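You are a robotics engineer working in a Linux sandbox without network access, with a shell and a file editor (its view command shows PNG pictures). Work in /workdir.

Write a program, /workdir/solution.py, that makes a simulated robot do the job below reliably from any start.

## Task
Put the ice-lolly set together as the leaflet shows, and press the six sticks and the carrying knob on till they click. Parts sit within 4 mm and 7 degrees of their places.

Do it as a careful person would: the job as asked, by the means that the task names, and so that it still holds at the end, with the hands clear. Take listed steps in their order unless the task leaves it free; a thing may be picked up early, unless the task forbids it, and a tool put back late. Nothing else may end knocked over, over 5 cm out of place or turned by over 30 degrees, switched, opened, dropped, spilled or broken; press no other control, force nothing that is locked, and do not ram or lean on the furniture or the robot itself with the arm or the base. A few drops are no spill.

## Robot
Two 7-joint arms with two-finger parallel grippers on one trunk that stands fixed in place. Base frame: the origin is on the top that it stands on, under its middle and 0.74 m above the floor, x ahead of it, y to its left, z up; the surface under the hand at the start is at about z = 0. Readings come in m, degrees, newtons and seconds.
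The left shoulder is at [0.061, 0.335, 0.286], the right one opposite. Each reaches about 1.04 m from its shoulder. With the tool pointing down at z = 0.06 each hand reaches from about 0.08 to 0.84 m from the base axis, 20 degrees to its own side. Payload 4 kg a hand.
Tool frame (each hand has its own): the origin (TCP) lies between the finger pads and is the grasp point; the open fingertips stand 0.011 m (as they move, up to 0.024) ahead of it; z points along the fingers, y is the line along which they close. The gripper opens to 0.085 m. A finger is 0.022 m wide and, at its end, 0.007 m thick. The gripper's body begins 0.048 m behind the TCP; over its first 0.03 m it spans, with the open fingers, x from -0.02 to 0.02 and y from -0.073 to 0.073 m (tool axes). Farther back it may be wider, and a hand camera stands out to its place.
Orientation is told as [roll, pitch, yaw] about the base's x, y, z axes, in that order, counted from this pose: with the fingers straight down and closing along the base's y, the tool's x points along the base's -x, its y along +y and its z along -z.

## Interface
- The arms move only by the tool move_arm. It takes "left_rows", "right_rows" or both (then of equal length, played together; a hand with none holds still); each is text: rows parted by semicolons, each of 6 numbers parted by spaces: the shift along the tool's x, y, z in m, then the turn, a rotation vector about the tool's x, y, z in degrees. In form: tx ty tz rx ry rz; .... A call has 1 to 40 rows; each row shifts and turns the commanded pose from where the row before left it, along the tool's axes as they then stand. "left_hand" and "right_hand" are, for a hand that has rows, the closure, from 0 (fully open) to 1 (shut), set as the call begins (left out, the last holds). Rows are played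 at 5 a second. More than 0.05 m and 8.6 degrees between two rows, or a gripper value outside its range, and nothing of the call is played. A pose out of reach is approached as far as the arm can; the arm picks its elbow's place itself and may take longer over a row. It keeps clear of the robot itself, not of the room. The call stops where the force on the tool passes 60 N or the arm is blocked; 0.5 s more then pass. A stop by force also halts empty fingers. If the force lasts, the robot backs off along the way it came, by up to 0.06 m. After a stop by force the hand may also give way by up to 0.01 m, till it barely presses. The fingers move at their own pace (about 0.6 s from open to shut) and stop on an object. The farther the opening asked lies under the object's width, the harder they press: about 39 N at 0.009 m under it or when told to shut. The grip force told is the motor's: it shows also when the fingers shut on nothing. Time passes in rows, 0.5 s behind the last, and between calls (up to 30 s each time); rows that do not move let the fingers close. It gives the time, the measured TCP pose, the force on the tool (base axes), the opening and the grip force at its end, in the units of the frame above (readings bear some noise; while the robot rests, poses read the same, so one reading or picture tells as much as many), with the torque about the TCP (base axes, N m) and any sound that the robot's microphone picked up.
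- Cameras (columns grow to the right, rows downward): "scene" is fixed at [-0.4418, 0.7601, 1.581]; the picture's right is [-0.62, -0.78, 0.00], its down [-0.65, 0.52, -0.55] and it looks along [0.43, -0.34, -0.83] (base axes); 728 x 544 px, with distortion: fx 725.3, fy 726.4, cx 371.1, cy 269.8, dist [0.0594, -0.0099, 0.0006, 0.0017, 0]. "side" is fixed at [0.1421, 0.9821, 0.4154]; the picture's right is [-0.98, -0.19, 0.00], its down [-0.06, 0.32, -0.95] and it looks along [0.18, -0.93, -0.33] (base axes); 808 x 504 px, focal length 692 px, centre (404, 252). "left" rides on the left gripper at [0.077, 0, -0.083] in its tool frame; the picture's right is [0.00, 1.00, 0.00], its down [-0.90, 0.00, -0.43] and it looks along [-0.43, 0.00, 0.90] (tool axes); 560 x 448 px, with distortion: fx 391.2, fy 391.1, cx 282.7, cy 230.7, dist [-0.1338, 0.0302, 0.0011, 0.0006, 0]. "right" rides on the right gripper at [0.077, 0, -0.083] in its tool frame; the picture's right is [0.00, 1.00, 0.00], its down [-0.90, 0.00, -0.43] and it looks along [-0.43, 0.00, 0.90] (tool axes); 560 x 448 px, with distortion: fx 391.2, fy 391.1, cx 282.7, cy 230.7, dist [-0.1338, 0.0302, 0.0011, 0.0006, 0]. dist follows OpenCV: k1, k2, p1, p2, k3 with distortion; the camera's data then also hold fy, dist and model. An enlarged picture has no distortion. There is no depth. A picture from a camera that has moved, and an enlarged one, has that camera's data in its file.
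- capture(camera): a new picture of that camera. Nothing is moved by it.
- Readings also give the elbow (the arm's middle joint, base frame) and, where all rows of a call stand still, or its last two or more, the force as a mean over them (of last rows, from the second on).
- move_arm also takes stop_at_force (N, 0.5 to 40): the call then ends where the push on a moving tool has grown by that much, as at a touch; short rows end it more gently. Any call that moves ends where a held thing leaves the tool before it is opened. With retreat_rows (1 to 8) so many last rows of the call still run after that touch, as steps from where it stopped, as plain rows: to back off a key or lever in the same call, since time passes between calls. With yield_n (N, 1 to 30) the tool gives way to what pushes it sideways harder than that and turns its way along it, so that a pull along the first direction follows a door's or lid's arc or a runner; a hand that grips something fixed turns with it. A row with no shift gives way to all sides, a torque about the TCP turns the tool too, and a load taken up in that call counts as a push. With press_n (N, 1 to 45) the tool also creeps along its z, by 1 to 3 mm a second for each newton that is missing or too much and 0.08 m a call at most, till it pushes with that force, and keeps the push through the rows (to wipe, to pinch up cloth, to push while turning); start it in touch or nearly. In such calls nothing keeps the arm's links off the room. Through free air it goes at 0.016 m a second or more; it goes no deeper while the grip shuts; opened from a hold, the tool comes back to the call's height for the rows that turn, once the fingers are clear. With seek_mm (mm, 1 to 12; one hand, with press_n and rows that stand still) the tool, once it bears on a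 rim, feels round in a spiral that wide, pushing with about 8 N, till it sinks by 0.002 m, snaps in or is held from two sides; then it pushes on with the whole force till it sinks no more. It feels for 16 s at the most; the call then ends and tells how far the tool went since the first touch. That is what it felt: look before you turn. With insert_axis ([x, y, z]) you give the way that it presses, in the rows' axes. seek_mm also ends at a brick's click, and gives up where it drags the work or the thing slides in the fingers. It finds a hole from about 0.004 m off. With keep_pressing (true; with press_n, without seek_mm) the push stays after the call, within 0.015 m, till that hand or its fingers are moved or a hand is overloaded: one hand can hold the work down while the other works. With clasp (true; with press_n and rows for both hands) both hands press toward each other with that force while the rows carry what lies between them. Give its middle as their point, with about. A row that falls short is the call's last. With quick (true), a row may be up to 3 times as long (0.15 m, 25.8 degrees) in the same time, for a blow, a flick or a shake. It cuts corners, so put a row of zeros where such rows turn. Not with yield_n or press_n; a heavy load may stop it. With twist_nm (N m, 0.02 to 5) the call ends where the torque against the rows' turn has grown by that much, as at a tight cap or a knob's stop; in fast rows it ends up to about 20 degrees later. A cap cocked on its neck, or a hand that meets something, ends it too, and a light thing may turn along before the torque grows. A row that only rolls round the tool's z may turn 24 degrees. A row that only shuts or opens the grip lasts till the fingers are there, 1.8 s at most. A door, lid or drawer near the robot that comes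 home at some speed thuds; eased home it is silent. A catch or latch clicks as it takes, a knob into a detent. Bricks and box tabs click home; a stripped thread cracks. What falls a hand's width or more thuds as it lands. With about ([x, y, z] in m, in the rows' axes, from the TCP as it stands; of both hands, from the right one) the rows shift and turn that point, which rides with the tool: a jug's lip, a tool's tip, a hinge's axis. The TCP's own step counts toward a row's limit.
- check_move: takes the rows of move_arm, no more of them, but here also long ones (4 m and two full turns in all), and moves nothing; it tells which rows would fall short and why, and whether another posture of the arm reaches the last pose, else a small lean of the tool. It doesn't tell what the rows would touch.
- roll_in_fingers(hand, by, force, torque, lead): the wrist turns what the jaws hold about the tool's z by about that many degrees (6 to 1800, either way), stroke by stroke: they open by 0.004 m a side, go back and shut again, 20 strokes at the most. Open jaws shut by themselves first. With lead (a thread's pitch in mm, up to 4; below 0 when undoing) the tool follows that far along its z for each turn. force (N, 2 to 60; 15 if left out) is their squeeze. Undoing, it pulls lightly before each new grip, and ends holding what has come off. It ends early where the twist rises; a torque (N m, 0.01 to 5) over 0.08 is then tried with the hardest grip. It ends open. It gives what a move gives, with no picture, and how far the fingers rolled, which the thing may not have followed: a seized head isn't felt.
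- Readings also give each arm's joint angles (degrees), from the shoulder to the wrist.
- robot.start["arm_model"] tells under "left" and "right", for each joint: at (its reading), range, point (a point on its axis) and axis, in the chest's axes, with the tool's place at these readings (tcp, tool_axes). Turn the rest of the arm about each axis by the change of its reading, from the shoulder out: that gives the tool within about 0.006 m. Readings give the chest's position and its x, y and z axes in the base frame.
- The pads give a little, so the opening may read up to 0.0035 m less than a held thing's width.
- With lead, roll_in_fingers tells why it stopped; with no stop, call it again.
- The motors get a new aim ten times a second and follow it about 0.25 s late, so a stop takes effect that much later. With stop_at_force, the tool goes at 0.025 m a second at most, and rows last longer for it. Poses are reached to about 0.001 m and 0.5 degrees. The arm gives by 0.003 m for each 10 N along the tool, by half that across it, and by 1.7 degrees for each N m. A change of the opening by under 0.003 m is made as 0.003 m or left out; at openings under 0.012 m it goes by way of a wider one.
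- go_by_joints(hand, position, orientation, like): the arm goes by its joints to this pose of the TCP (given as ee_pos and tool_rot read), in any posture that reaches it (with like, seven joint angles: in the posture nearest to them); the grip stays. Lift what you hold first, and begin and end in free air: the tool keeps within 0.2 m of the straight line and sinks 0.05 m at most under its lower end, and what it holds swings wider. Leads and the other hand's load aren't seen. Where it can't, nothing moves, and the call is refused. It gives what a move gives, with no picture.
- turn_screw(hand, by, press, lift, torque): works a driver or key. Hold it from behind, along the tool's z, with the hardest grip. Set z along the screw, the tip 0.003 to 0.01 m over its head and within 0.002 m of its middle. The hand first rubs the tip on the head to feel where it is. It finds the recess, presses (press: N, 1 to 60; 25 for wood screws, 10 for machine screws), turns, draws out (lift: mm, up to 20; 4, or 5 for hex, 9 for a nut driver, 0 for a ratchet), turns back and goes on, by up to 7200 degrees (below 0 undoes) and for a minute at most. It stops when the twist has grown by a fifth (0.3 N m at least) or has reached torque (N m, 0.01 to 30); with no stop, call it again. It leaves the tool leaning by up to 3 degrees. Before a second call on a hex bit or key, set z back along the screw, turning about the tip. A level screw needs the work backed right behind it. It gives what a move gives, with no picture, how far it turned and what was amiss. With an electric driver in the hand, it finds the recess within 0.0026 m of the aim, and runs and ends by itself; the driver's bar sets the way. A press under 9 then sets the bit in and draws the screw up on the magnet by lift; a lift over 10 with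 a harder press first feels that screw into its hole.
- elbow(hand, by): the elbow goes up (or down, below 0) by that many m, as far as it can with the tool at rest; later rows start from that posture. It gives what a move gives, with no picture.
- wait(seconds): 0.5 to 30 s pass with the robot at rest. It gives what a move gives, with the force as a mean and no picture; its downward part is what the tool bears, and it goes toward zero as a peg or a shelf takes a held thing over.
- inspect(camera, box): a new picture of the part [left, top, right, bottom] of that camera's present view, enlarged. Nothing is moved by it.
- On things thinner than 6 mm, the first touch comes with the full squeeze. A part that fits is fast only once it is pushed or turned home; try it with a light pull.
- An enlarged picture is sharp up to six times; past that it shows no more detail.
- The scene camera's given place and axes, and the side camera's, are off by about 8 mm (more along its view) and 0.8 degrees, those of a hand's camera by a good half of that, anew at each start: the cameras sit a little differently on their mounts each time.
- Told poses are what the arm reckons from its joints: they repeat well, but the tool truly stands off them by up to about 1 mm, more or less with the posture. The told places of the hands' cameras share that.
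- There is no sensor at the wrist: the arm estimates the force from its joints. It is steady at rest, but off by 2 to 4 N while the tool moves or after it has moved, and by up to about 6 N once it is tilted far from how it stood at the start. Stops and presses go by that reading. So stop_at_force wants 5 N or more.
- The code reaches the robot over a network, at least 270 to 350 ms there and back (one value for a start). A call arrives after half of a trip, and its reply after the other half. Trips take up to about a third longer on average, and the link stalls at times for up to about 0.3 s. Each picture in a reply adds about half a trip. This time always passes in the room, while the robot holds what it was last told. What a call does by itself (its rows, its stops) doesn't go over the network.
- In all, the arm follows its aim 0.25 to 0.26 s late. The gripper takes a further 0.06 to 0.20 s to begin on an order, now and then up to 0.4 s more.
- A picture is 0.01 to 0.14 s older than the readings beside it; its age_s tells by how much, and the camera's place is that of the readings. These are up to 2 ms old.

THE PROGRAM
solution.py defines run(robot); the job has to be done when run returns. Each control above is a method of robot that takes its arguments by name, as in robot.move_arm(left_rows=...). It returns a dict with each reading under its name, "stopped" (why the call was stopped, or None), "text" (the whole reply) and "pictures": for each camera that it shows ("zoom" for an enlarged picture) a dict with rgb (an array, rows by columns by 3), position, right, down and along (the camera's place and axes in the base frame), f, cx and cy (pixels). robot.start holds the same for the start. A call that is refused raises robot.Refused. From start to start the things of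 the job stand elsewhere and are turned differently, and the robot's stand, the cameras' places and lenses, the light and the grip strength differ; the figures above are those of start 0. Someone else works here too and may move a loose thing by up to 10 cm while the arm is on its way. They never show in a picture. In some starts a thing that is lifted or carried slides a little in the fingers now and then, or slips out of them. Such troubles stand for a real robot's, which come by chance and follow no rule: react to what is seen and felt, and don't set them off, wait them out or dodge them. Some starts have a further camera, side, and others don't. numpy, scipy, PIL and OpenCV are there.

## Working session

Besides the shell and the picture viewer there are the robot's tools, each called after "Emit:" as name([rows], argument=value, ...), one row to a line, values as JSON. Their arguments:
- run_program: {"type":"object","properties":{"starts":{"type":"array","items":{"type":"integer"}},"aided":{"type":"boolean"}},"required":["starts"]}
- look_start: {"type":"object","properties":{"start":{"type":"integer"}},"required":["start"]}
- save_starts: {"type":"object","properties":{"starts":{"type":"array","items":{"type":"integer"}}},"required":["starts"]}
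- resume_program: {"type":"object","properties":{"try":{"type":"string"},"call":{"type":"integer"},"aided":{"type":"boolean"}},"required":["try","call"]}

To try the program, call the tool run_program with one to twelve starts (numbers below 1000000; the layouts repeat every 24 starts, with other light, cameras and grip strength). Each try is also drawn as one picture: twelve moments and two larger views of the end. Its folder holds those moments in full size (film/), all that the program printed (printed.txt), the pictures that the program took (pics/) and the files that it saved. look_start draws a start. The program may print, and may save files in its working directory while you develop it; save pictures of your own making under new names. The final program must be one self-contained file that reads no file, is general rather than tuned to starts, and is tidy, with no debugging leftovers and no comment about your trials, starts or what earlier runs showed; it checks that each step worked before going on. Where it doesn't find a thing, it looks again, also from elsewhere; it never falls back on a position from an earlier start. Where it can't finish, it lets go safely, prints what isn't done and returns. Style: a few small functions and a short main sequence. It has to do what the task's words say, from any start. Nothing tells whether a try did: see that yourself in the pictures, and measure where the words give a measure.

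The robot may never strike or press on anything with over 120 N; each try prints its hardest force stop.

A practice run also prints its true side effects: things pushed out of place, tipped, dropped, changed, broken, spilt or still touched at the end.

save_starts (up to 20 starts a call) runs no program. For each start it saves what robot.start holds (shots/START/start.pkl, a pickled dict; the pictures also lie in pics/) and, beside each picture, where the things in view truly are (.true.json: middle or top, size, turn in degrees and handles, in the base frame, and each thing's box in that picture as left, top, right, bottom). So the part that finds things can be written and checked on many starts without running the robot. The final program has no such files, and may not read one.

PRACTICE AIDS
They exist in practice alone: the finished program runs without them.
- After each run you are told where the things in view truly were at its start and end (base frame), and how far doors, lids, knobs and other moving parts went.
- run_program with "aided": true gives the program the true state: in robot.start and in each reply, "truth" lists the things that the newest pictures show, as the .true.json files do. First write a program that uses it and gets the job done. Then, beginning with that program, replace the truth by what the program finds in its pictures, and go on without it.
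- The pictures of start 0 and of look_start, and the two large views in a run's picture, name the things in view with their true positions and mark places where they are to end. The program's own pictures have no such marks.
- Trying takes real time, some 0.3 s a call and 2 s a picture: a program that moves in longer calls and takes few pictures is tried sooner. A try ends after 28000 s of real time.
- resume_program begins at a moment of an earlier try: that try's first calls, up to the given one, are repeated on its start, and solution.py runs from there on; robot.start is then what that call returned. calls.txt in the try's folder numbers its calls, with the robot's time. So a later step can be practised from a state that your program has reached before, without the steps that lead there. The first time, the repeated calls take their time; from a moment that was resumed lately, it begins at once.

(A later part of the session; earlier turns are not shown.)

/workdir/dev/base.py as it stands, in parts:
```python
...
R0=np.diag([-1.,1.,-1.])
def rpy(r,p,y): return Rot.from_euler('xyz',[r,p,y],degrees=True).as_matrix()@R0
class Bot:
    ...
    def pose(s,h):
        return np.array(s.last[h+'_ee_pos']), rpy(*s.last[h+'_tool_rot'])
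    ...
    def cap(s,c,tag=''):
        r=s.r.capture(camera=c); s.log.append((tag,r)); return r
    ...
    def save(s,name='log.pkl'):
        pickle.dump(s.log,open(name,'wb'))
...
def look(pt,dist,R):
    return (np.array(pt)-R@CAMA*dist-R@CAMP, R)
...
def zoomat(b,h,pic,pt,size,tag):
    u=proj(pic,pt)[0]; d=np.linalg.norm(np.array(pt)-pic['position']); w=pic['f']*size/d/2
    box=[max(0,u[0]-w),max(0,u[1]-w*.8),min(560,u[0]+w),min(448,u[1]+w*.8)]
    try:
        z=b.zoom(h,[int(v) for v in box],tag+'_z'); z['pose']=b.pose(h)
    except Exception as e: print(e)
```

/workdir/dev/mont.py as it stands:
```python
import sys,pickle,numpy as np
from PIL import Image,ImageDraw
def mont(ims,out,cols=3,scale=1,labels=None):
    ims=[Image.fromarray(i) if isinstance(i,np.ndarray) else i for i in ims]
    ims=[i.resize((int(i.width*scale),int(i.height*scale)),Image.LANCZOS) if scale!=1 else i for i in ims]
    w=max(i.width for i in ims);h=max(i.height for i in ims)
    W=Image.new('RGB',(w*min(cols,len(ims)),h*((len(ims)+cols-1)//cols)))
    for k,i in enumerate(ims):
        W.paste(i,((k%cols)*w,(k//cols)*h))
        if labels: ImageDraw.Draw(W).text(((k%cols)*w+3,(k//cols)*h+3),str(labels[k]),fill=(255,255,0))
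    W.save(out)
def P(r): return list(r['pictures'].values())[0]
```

View /workdir/v/a.png

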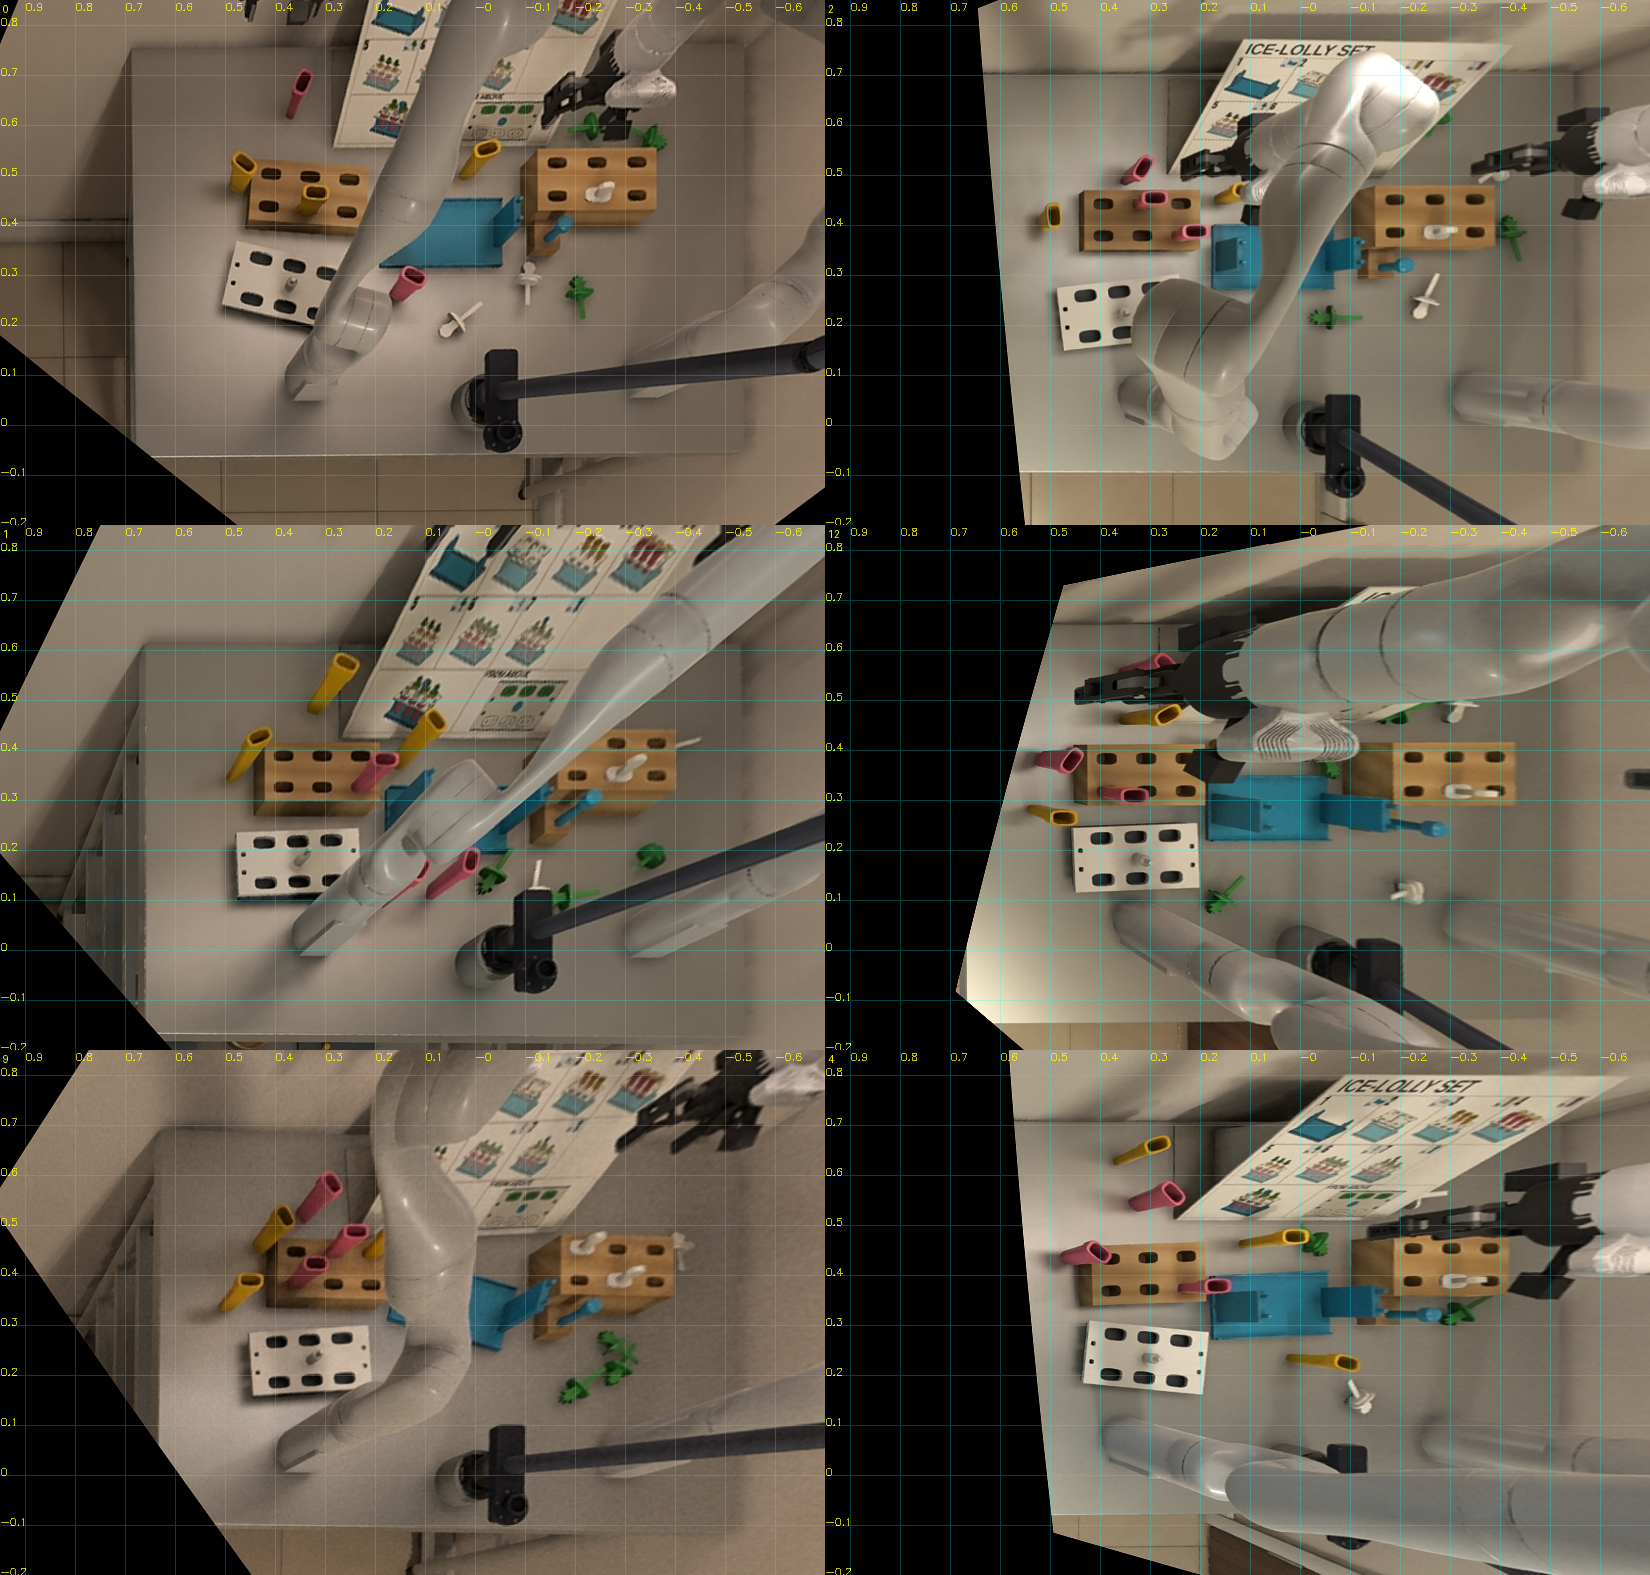

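```bash
cd /workdir; cat >> dev/base.py <<'E'
SIGN={'left':np.array([-1,1,1,1,1,1,1.]),'right':np.array([1,1,-1,1,-1,1,-1.])}
SH={'left':np.array([.06,.33,.2857]),'right':np.array([.06,-.33,.2857])}
L1,L2,L3=.4208,.3144,.3095
def Ry(a): return Rot.from_euler('y',a).as_matrix()
def zyz(R,flip=False):
    b=np.arccos(np.clip(R[2,2],-1,1)); a=np.arctan2(R[1,2],R[0,2]); c=np.arctan2(R[2,1],-R[2,0])
    if flip: a,b,c=a+np.pi,-b,c+np.pi
    return (np.array([a,b,c])+np.pi)%(2*np.pi)-np.pi
def ik(h,p,R,psi=0):
    W=np.array(p)-L3*R[:,2]; v=W-SH[h]; d=np.linalg.norm(v); v=v/d
    if not .245<d<.73: return None
    q4=np.pi-np.arccos((L1**2+L2**2-d*d)/(2*L1*L2)); al=np.arccos((L1**2+d*d-L2**2)/(2*L1*d))
    up=np.array([0,0,1.])-v[2]*v; up/=np.linalg.norm(up); up=Rot.from_rotvec(v*np.radians(psi)).apply(up)
    z3=np.cos(al)*v+np.sin(al)*up; y3=np.cross(up,v); R3=np.c_[np.cross(y3,z3),y3,z3]
    a=min((zyz(R3,f) for f in (0,1)),key=lambda a:abs(a[2]))
    w=zyz((R3@Ry(q4)).T@R@np.diag([-1,-1,1.]))
    q=np.degrees(np.r_[a,q4,w])*SIGN[h]
    return q if (abs(q)<[173,124,173,144,173,115,173]).all() else None
def torpy(R): return Rot.from_matrix(R@R0).as_euler('xyz',degrees=True)
def joint(b,h,p,R,psi=0):
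    q=ik(h,p,R,psi)
    if q is None: print('no ik',h,p,torpy(R)); return False
    t0=time.time(); s0=b.last['time']
    try: b.last=b.r.go_by_joints(hand=h,position=[float(v) for v in p],orientation=[float(v) for v in torpy(R)],like=[float(v) for v in q])
    except b.r.Refused as e: print('refused',e,h,p,torpy(R),q); return False
    print(h,'want',q.round(1),'got',b.last[h+'_joint angles'],'err',((b.pose(h)[0]-p)*1000).round(1),'sim %.1f real %.1f'%(b.last['time']-s0,time.time()-t0),b.last['stopped'])
    return True
def tool(yaw,pitch=0,roll=0): return rpy(0,0,yaw)@Rot.from_euler('yx',[pitch,roll],degrees=True).as_matrix()
def view(b,h,pt,d,yaw,pitch,sizes,tag,roll=0):
    p,R=look(pt,d,tool(yaw,pitch,roll))
    if not joint(b,h,p,R): return
    t0=time.time()
    r=b.cap(h,tag); r['pose']=b.pose(h); r['hand']=h; pic=r['pictures'][h]; t1=time.time()
    for s in sizes:
        q,s=(pt,s) if np.isscalar(s) else s
        zoomat(b,h,pic,q,s,tag); b.log[-1][1]['hand']=h
    print('pic real',t1-t0,time.time()-t1)
E
cat dev/base.py > solution.py; cat >> solution.py <<'E'
def run(robot):
    b=Bot(robot)
    joint(b,'left',(0.35,0.52,0.28),tool(180))
    print(b.last['text'])
    h='right'
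    joint(b,h,(0.37,-0.1,0.28),tool(180))
    S=np.array((0.335,0.07,0.05))
    for yaw,pitch in ((180,25),(180,0),(90,0),(-90,0),(0,0),(-135,-10)):
        view(b,h,S,0.30,yaw,pitch,[(S+(0,.107,.03),.12),(S+(0,-.107,.03),.12)],'stand')
    for yaw,pitch in ((180,25),(90,-10),(0,-15)):
        view(b,h,(0.446,0.134,0.05),0.27,yaw,pitch,[.13],'mould')
    view(b,h,(0.217,0.154,0.05),0.29,180,-20,[.13],'mould')
    view(b,h,(0.217,0.154,0.05),0.29,-100,-20,[.13],'mould')
    for yaw,pitch in ((180,25),(180,-20),(90,-10),(-90,-20)):
        view(b,h,(0.34,-0.17,0.06),0.29,yaw,pitch,[((0.311,-0.125,0.061),.1),((0.375,-0.2,0.08),.1)],'knob')
    joint(b,h,(0.37,-0.2,0.25),tool(180))
    h='left'
    S=np.array((0.227,0.37,0.025))
    for yaw,pitch in ((180,25),(180,-10),(90,0),(-90,0),(-135,-10)):
        view(b,h,S,0.32,yaw,pitch,[(S+(0,0,.01),.1),(S+(.026,.104,0),.14),(S-(.026,.104,0),.14)],'rack')
    for yaw,pitch in ((180,25),(90,-10),(0,-10)):
        view(b,h,(0.40,0.337,0.04),0.3,yaw,pitch,[],'mblock')
    b.save()
E
```

```text
(no output)
```

Emit:
run_program(starts=[0], aided=true)

```text
start 0: the program ran to its end; ended at 159 s after 79 calls; force stops 0; side effects: none; picture: runs/006_start0/film.png
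truly, at the start (base frame, m): lolly stand middle [0.335, 0.07, 0.049], turned -90.0 degrees; lolly rack middle [0.227, 0.37, 0.037], turned -104.0 degrees; pink lolly mould middle [0.446, 0.134, 0.043], turned 64.0 degrees; pink lolly mould middle [0.217, 0.154, 0.043], turned -117.0 degrees; pink lolly mould middle [0.576, 0.358, 0.043], turned 156.0 degrees; yellow lolly mould middle [0.368, 0.337, 0.051], turned -95.0 degrees; yellow lolly mould middle [0.428, 0.467, 0.043], turned -130.0 degrees; yellow lolly mould middle [0.45, 0.018, 0.043], turned 105.0 degrees; white lolly stick middle [0.375, -0.2, 0.055], turned -90.0 degrees; white lolly stick middle [0.164, 0.036, 0.015], turned -143.0 degrees; white lolly stick middle [0.232, -0.094, 0.015], turned 82.0 degrees; green lolly stick middle [0.513, -0.326, 0.015], turned -14.0 degrees; green lolly stick middle [0.533, -0.213, 0.015], turned 15.0 degrees; green lolly stick middle [0.206, -0.196, 0.015], turned 90.0 degrees; carrying knob middle [0.311, -0.125, 0.061], turned -90.0 degrees; stick block middle [0.378, -0.2, 0.031], turned -90.0 degrees
truly, at the end (base frame, m): lolly stand middle [0.335, 0.07, 0.049], turned -90.0 degrees; lolly rack middle [0.227, 0.37, 0.037], turned -104.0 degrees; pink lolly mould middle [0.446, 0.134, 0.043], turned 64.0 degrees; pink lolly mould middle [0.217, 0.154, 0.043], turned -117.0 degrees; pink lolly mould middle [0.576, 0.358, 0.043], turned 156.0 degrees; yellow lolly mould middle [0.368, 0.337, 0.051], turned -95.0 degrees; yellow lolly mould middle [0.428, 0.467, 0.043], turned -130.0 degrees; yellow lolly mould middle [0.45, 0.018, 0.043], turned 105.0 degrees; white lolly stick middle [0.375, -0.2, 0.055], turned -90.0 degrees; white lolly stick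 middle [0.164, 0.036, 0.015], turned -143.0 degrees; white lolly stick middle [0.232, -0.094, 0.015], turned 82.0 degrees; green lolly stick middle [0.513, -0.326, 0.015], turned -14.0 degrees; green lolly stick middle [0.533, -0.213, 0.015], turned 15.0 degrees; green lolly stick middle [0.206, -0.196, 0.015], turned 90.0 degrees; carrying knob middle [0.311, -0.125, 0.061], turned -90.0 degrees; mould block middle [0.399, 0.335, 0.018], turned -95.0 degrees
14.5 None
pic real 1.95100998878479 1.2510981559753418
right want [ 52.7  46.5  -0.   58.8 -15.8  87.3 -50.2] got [52.4, 46.7, -0.2, 58.7, -15.7, 87.3, -50.1] err [ 0.4  0.1 -0.6] sim 9.8 real 8.4 None
pic real 1.8623771667480469 1.1237196922302246
no ik right [0.23544378 0.25859986 0.20150577] [   0.  -20. -100.]
right want [ 53.8  -8.2  -0.  133.   29.5  43.7 -73.3] got [55.3, -8.3, 1.9, 132.9, 29.5, 43.9, -73.2] err [-0.2 -0.4  0.5] sim 5.4 real 4.4 None
pic real 1.6331357955932617 2.0180816650390625
right want [ 18.   33.6  -0.   81.6  -6.1  83.9 -16.3] got [17.2, 33.7, -1.2, 81.5, -5.5, 84.0, -17.1] err [-0.1  0.3  0.2] sim 5.3 real 5.3 None
pic real 1.2097864151000977 2.6445629596710205
right want [  5.7   2.6  -0.  120.9 -12.   56.1 -89. ] got [9.4, 2.5, 4.2, 121.0, -12.3, 56.3, -88.6] err [-0.4  0.1  0.5] sim 6.0 real 5.2 None
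pic real 1.775597095489502 2.1800620555877686
right want [53.  27.4 -0.  92.6 12.2 76.5 32.4] got [51.3, 27.6, -2.5, 92.4, 13.4, 76.9, 31.2] err [ 0.   0.1 -0.3] sim 8.4 real 7.4 None
pic real 1.8725917339324951 2.7315940856933594
right want [ 22.8   7.7  -0.  109.4  -0.   62.9 -22.8] got [23.7, 7.7, 1.3, 109.4, -0.2, 63.0, -22.5] err [0.  0.  0.2] sim 5.2 real 4.8 None
no ik left [0.19525096 0.37       0.23723505] [  0.  25. 180.]
left want [ -7.2   8.4   0.  116.6   1.4  65.    6.5] got [-10.1, 8.2, -3.3, 116.8, 1.9, 64.6, 6.1] err [-0.4 -0.7 -0.1] sim 2.3 real 3.5 None
pic real 2.092097043991089 4.1772942543029785
left want [  7.1 -14.7   0.  133.7   0.   61.   82.9] got [9.0, -14.7, 1.6, 133.7, 0.4, 61.0, 82.3] err [ 0.5 -0.3  0.2] sim 6.7 real 5.2 None
pic real 1.4904534816741943 3.901167392730713
left want [-31.1 -10.4   0.  130.8   0.   59.6 -58.9] got [-33.0, -10.3, -1.3, 130.8, -0.3, 59.5, -58.0] err [ 0.4 -0.1 -0.4] sim 10.1 real 8.2 None
pic real 2.056593179702759 4.488911390304565
left want [-28.1   7.1   0.  118.1  -3.2  64.4 -15.3] got [-29.2, 7.2, -0.7, 118.1, -3.2, 64.4, -15.1] err [-0.3  0.1  0.1] sim 5.0 real 4.3 None
pic real 1.5574166774749756 4.262539863586426
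left want [ -2.3 -10.3   0.  136.8  -2.   28.5   3.8] got [-4.7, -10.3, -1.7, 136.8, -3.4, 28.5, 5.8] err [-0.3 -0.2  0.2] sim 4.7 real 3.5 None
pic real 1.9207797050476074 2.6226043701171875e-06
left want [ 21.   14.    0.  109.4  10.7  60.6  63.3] got [19.2, 14.3, -2.3, 109.2, 11.5, 60.8, 62.6] err [ 0.1 -0.6 -0.6] sim 4.4 real 4.5 None
pic real 1.517524242401123 2.384185791015625e-06
no ik left [0.31589732 0.337      0.21578631] [  0. -10.   0.]
```

```bash
cd /workdir; head -60 runs/006_start0/printed.txt; python3 -c "
import sys; sys.path.insert(0,'dev')
from mont import *
L=pickle.load(open('runs/006_start0/log.pkl','rb'))
for n,(k,c) in enumerate(((('stand',),'a'),(('mould','knob'),'b'),(('rack','mblock'),'c'))):
    I=[i for i,(t,r) in enumerate(L) if t.split('_')[0] in k]
    mont([P(L[i][1])['rgb'] for i in I],f'v/{c}.png',4,0.85,I)
print(L[0][1]['truth'])
"
```

```text
left want [-33.2   7.3   0.  103.9   0.   68.8  33.2] got [-31.9, 7.4, 1.8, 103.8, -0.2, 68.9, 33.5] err [0.1 0.5 0. ] sim 9.9 real 9.9 None
time: 9.9
left_ee_pos: [0.3501, 0.5205, 0.28]
left_tool_rot: [0.0, -0.1, -179.7]
left_ft_force: [1.1, -2.1, 1.6]
left_torque: [0.26, 0.33, -0.13]
left_width: 0.0853
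left_grip_force: 0.1
left_joint angles: [-31.9, 7.4, 1.8, 103.8, -0.2, 68.9, 33.5]
left_elbow: [0.1031, 0.3628, 0.703]
right_ee_pos: [0.3751, -0.0264, 0.2827]
right_tool_rot: [0.1, 0.0, -0.1]
right_ft_force: [-0.1, 0.1, 0.1]
right_torque: [0.0, -0.02, 0.0]
right_width: 0.0853
right_grip_force: 0.1
right_joint angles: [40.6, 19.1, -4.2, 87.8, 1.4, 73.0, 134.9]
right_elbow: [0.1679, -0.245, 0.6831]
chest position: [0.0, -0.0, 0.2857]
chest axes: [[1.0, 0.0, 0.0], [0.0, 1.0, 0.0], [0.0, 0.0, 1.0]]
right want [ 36.6  12.4  -0.   97.5  -0.   70.1 -36.6] got [38.4, 12.4, 2.4, 97.6, -0.6, 70.1, -35.6] err [ 0.   0.1 -0.3] sim 9.7 real 9.1 None
right want [ 74.3  20.   -0.  100.3  29.3  56.3 -90.1] got [73.7, 20.0, -0.6, 100.3, 29.5, 56.3, -90.1] err [-0.4  0.  -0. ] sim 3.7 real 3.8 None
pic real 1.3877079486846924 2.2869067192077637
right want [ 50.7  31.2  -0.   77.   -0.   71.8 -50.7] got [50.5, 31.3, -0.1, 77.1, 0.1, 71.6, -50.8] err [ 0.3  0.1 -0.7] sim 4.3 real 2.5 None
pic real 1.5647056102752686 1.8821790218353271
right want [  51.7   21.8   -0.    92.4   -0.    65.8 -141.7] got [52.2, 21.9, 0.8, 92.3, -0.1, 65.9, -141.3] err [-0.3  0.5  0.2] sim 7.1 real 5.1 None
pic real 1.6005916595458984 2.0333259105682373
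right want [58.7 32.9 -0.  74.1 -0.  73.  31.3] got [57.3, 32.9, -2.4, 74.1, 1.6, 72.9, 30.3] err [ 0.1 -0.3 -0.1] sim 11.1 real 8.4 None
pic real 1.5999360084533691 2.243849754333496
right want [ 60.9  23.7  -0.   89.6  -0.   66.8 119.1] got [60.4, 23.6, -0.6, 89.7, 0.4, 66.6, 118.8] err [-0.4 -0.2 -0.1] sim 6.9 real 5.5 None
pic real 1.5957117080688477 2.029309034347534
right want [53.2 47.4 -0.  49.9 -1.4 92.6 -8.1] got [53.5, 47.6, 1.4, 49.7, -2.4, 92.9, -7.3] err [ 0.2 -0.3 -0.4] sim 8.7 real 7.1 None
pic real 2.0061168670654297 2.0961408615112305
right want [ 64.3  33.9  -0.   83.1  27.7  55.  -78.8] got [64.5, 33.9, 0.7, 82.7, 26.9, 55.1, -77.7] err [0.3 0.3 0.5] sim 6.0 real 5.0 None
pic real 1.8268358707427979 1.1850032806396484
right want [  41.7   33.3   -0.    81.4   -8.7   58.9 -127.6] got [42.3, 33.2, 1.4, 81.5, -9.7, 59.0, -126.8] err [ 0.  -0.1  0.9] sim 4.3 real 3.6 None
pic real 1.6220214366912842 1.0956599712371826
right want [ 64.   34.   -0.   82.6  16.   57.7 108.1] got [61.8, 34.0, -3.3, 82.5, 17.9, 58.2, 106.7] err [-0.7 -0.2  0.6] sim 13.7 real 14.5 None
pic real 1.95100998878479 1.2510981559753418
right want [ 52.7  46.5  -0.   58.8 -15.8  87.3 -50.2] got [52.4, 46.7, -0.2, 58.7, -15.7, 87.3, -50.1] err [ 0.4  0.1 -0.6] sim 9.8 real 8.4 None
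pic real 1.8623771667480469 1.1237196922302246
no ik right [0.23544378 0.25859986 0.20150577] [   0.  -20. -100.]
right want [ 53.8  -8.2  -0.  133.   29.5  43.7 -73.3] got [55.3, -8.3, 1.9, 132.9, 29.5, 43.9, -73.2] err [-0.2 -0.4  0.5] sim 5.4 real 4.4 None
pic real 1.6331357955932617 2.0180816650390625
right want [ 18.   33.6  -0.   81.6  -6.1  83.9 -16.3] got [17.2, 33.7, -1.2, 81.5, -5.5, 84.0, -17.1] err [-0.1  0.3  0.2] sim 5.3 real 5.3 None
pic real 1.2097864151000977 2.6445629596710205
right want [  5.7   2.6  -0.  120.9 -12.   56.1 -89. ] got [9.4, 2.5, 4.2, 121.0, -12.3, 56.3, -88.6] err [-0.4  0.1  0.5] sim 6.0 real 5.2 None
pic real 1.775597095489502 2.1800620555877686
right want [53.  27.4 -0.  92.6 12.2 76.5 32.4] got [51.3, 27.6, -2.5, 92.4, 13.4, 76.9, 31.2] err [ 0.   0.1 -0.3] sim 8.4 real 7.4 None
pic real 1.8725917339324951 2.7315940856933594
right want [ 22.8   7.7  -0.  109.4  -0.   62.9 -22.8] got [23.7, 7.7, 1.3, 109.4, -0.2, 63.0, -22.5] err [0.  0.  0.2] sim 5.2 real 4.8 None
no ik left [0.19525096 0.37       0.23723505] [  0.  25. 180.]
left want [ -7.2   8.4   0.  116.6   1.4  65.    6.5] got [-10.1, 8.2, -3.3, 116.8, 1.9, 64.6, 6.1] err [-0.4 -0.7 -0.1] sim 2.3 real 3.5 None
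pic real 2.092097043991089 4.1772942543029785
left want [  7.1 -14.7   0.  133.7   0.   61.   82.9] got [9.0, -14.7, 1.6, 133.7, 0.4, 61.0, 82.3] err [ 0.5 -0.3  0.2] sim 6.7 real 5.2 None
pic real 1.4904534816741943 3.901167392730713
left want [-31.1 -10.4   0.  130.8   0.   59.6 -58.9] got [-33.0, -10.3, -1.3, 130.8, -0.3, 59.5, -58.0] err [ 0.4 -0.1 -0.4] sim 10.1 real 8.2 None
pic real 2.056593179702759 4.488911390304565
left want [-28.1   7.1   0.  118.1  -3.2  64.4 -15.3] got [-29.2, 7.2, -0.7, 118.1, -3.2, 64.4, -15.1] err [-0.3  0.1  0.1] sim 5.0 real 4.3 None
pic real 1.5574166774749756 4.262539863586426
[{'name': 'lolly stand', 'centre': [0.335, 0.07, 0.049], 'size': [0.24, 0.13, 0.098], 'yaw': -90.0, 'tilt': 0, 'foot_top_z': [0.0, 0.098]}, {'name': 'lolly rack', 'centre': [0.227, 0.37, 0.037], 'size': [0.24, 0.124, 0.038], 'yaw': -104.0, 'tilt': 0, 'foot_top_z': [0.018, 0.056]}, {'name': 'pink lolly mould', 'centre': [0.446, 0.134, 0.043], 'size': [0.049, 0.027, 0.086], 'yaw': 64.0, 'tilt': 0, 'foot_top_z': [0.0, 0.086]}, {'name': 'pink lolly mould', 'centre': [0.217, 0.154, 0.043], 'size': [0.049, 0.027, 0.086], 'yaw': -117.0, 'tilt': 0, 'foot_top_z': [0.0, 0.086]}, {'name': 'pink lolly mould', 'centre': [0.576, 0.358, 0.043], 'size': [0.049, 0.027, 0.086], 'yaw': 156.0, 'tilt': 0, 'foot_top_z': [0.0, 0.086]}, {'name': 'yellow lolly mould', 'centre': [0.368, 0.337, 0.051], 'size': [0.049, 0.027, 0.086], 'yaw': -95.0, 'tilt': 0, 'foot_top_z': [0.008, 0.094]}, {'name': 'yellow lolly mould', 'centre': [0.428, 0.467, 0.043], 'size': [0.049, 0.027, 0.086], 'yaw': -130.0, 'tilt': 0, 'foot_top_z': [0.0, 0.086]}, {'name': 'yellow lolly mould', 'centre': [0.45, 0.018, 0.043], 'size': [0.049, 0.027, 0.086], 'yaw': 105.0, 'tilt': 0, 'foot_top_z': [0.0, 0.086]}, {'name':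 'white lolly stick', 'centre': [0.375, -0.2, 0.055], 'size': [0.049, 0.027, 0.093], 'yaw': -90.0, 'tilt': 0, 'foot_top_z': [0.008, 0.101]}, {'name': 'white lolly stick', 'centre': [0.164, 0.036, 0.015], 'size': [0.049, 0.027, 0.093], 'yaw': -143.0, 'tilt': 103, 'foot_top_z': [-0.009, 0.04]}, {'name': 'white lolly stick', 'centre': [0.232, -0.094, 0.015], 'size': [0.049, 0.027, 0.093], 'yaw': 82.0, 'tilt': 103, 'foot_top_z': [-0.009, 0.04]}, {'name': 'green lolly stick', 'centre': [0.513, -0.326, 0.015], 'size': [0.049, 0.027, 0.095], 'yaw': -14.0, 'tilt': 102, 'foot_top_z': [-0.009, 0.039]}, {'name': 'green lolly stick', 'centre': [0.533, -0.213, 0.015], 'size': [0.049, 0.027, 0.095], 'yaw': 15.0, 'tilt': 102, 'foot_top_z': [-0.009, 0.039]}, {'name': 'green lolly stick', 'centre': [0.206, -0.196, 0.015], 'size': [0.049, 0.027, 0.095], 'yaw': 90.0, 'tilt': 102, 'foot_top_z': [-0.009, 0.039]}, {'name': 'carrying knob', 'centre': [0.311, -0.125, 0.061], 'size': [0.028, 0.028, 0.062], 'yaw': -90.0, 'tilt': 0, 'foot_top_z': [0.03, 0.092]}, {'name': 'mould block', 'centre': [0.399, 0.335, 0.018], 'size': [0.224, 0.116, 0.036], 'yaw': -95.0, 'tilt': 0, 'foot_top_z': [0.0, 0.036]}]
```

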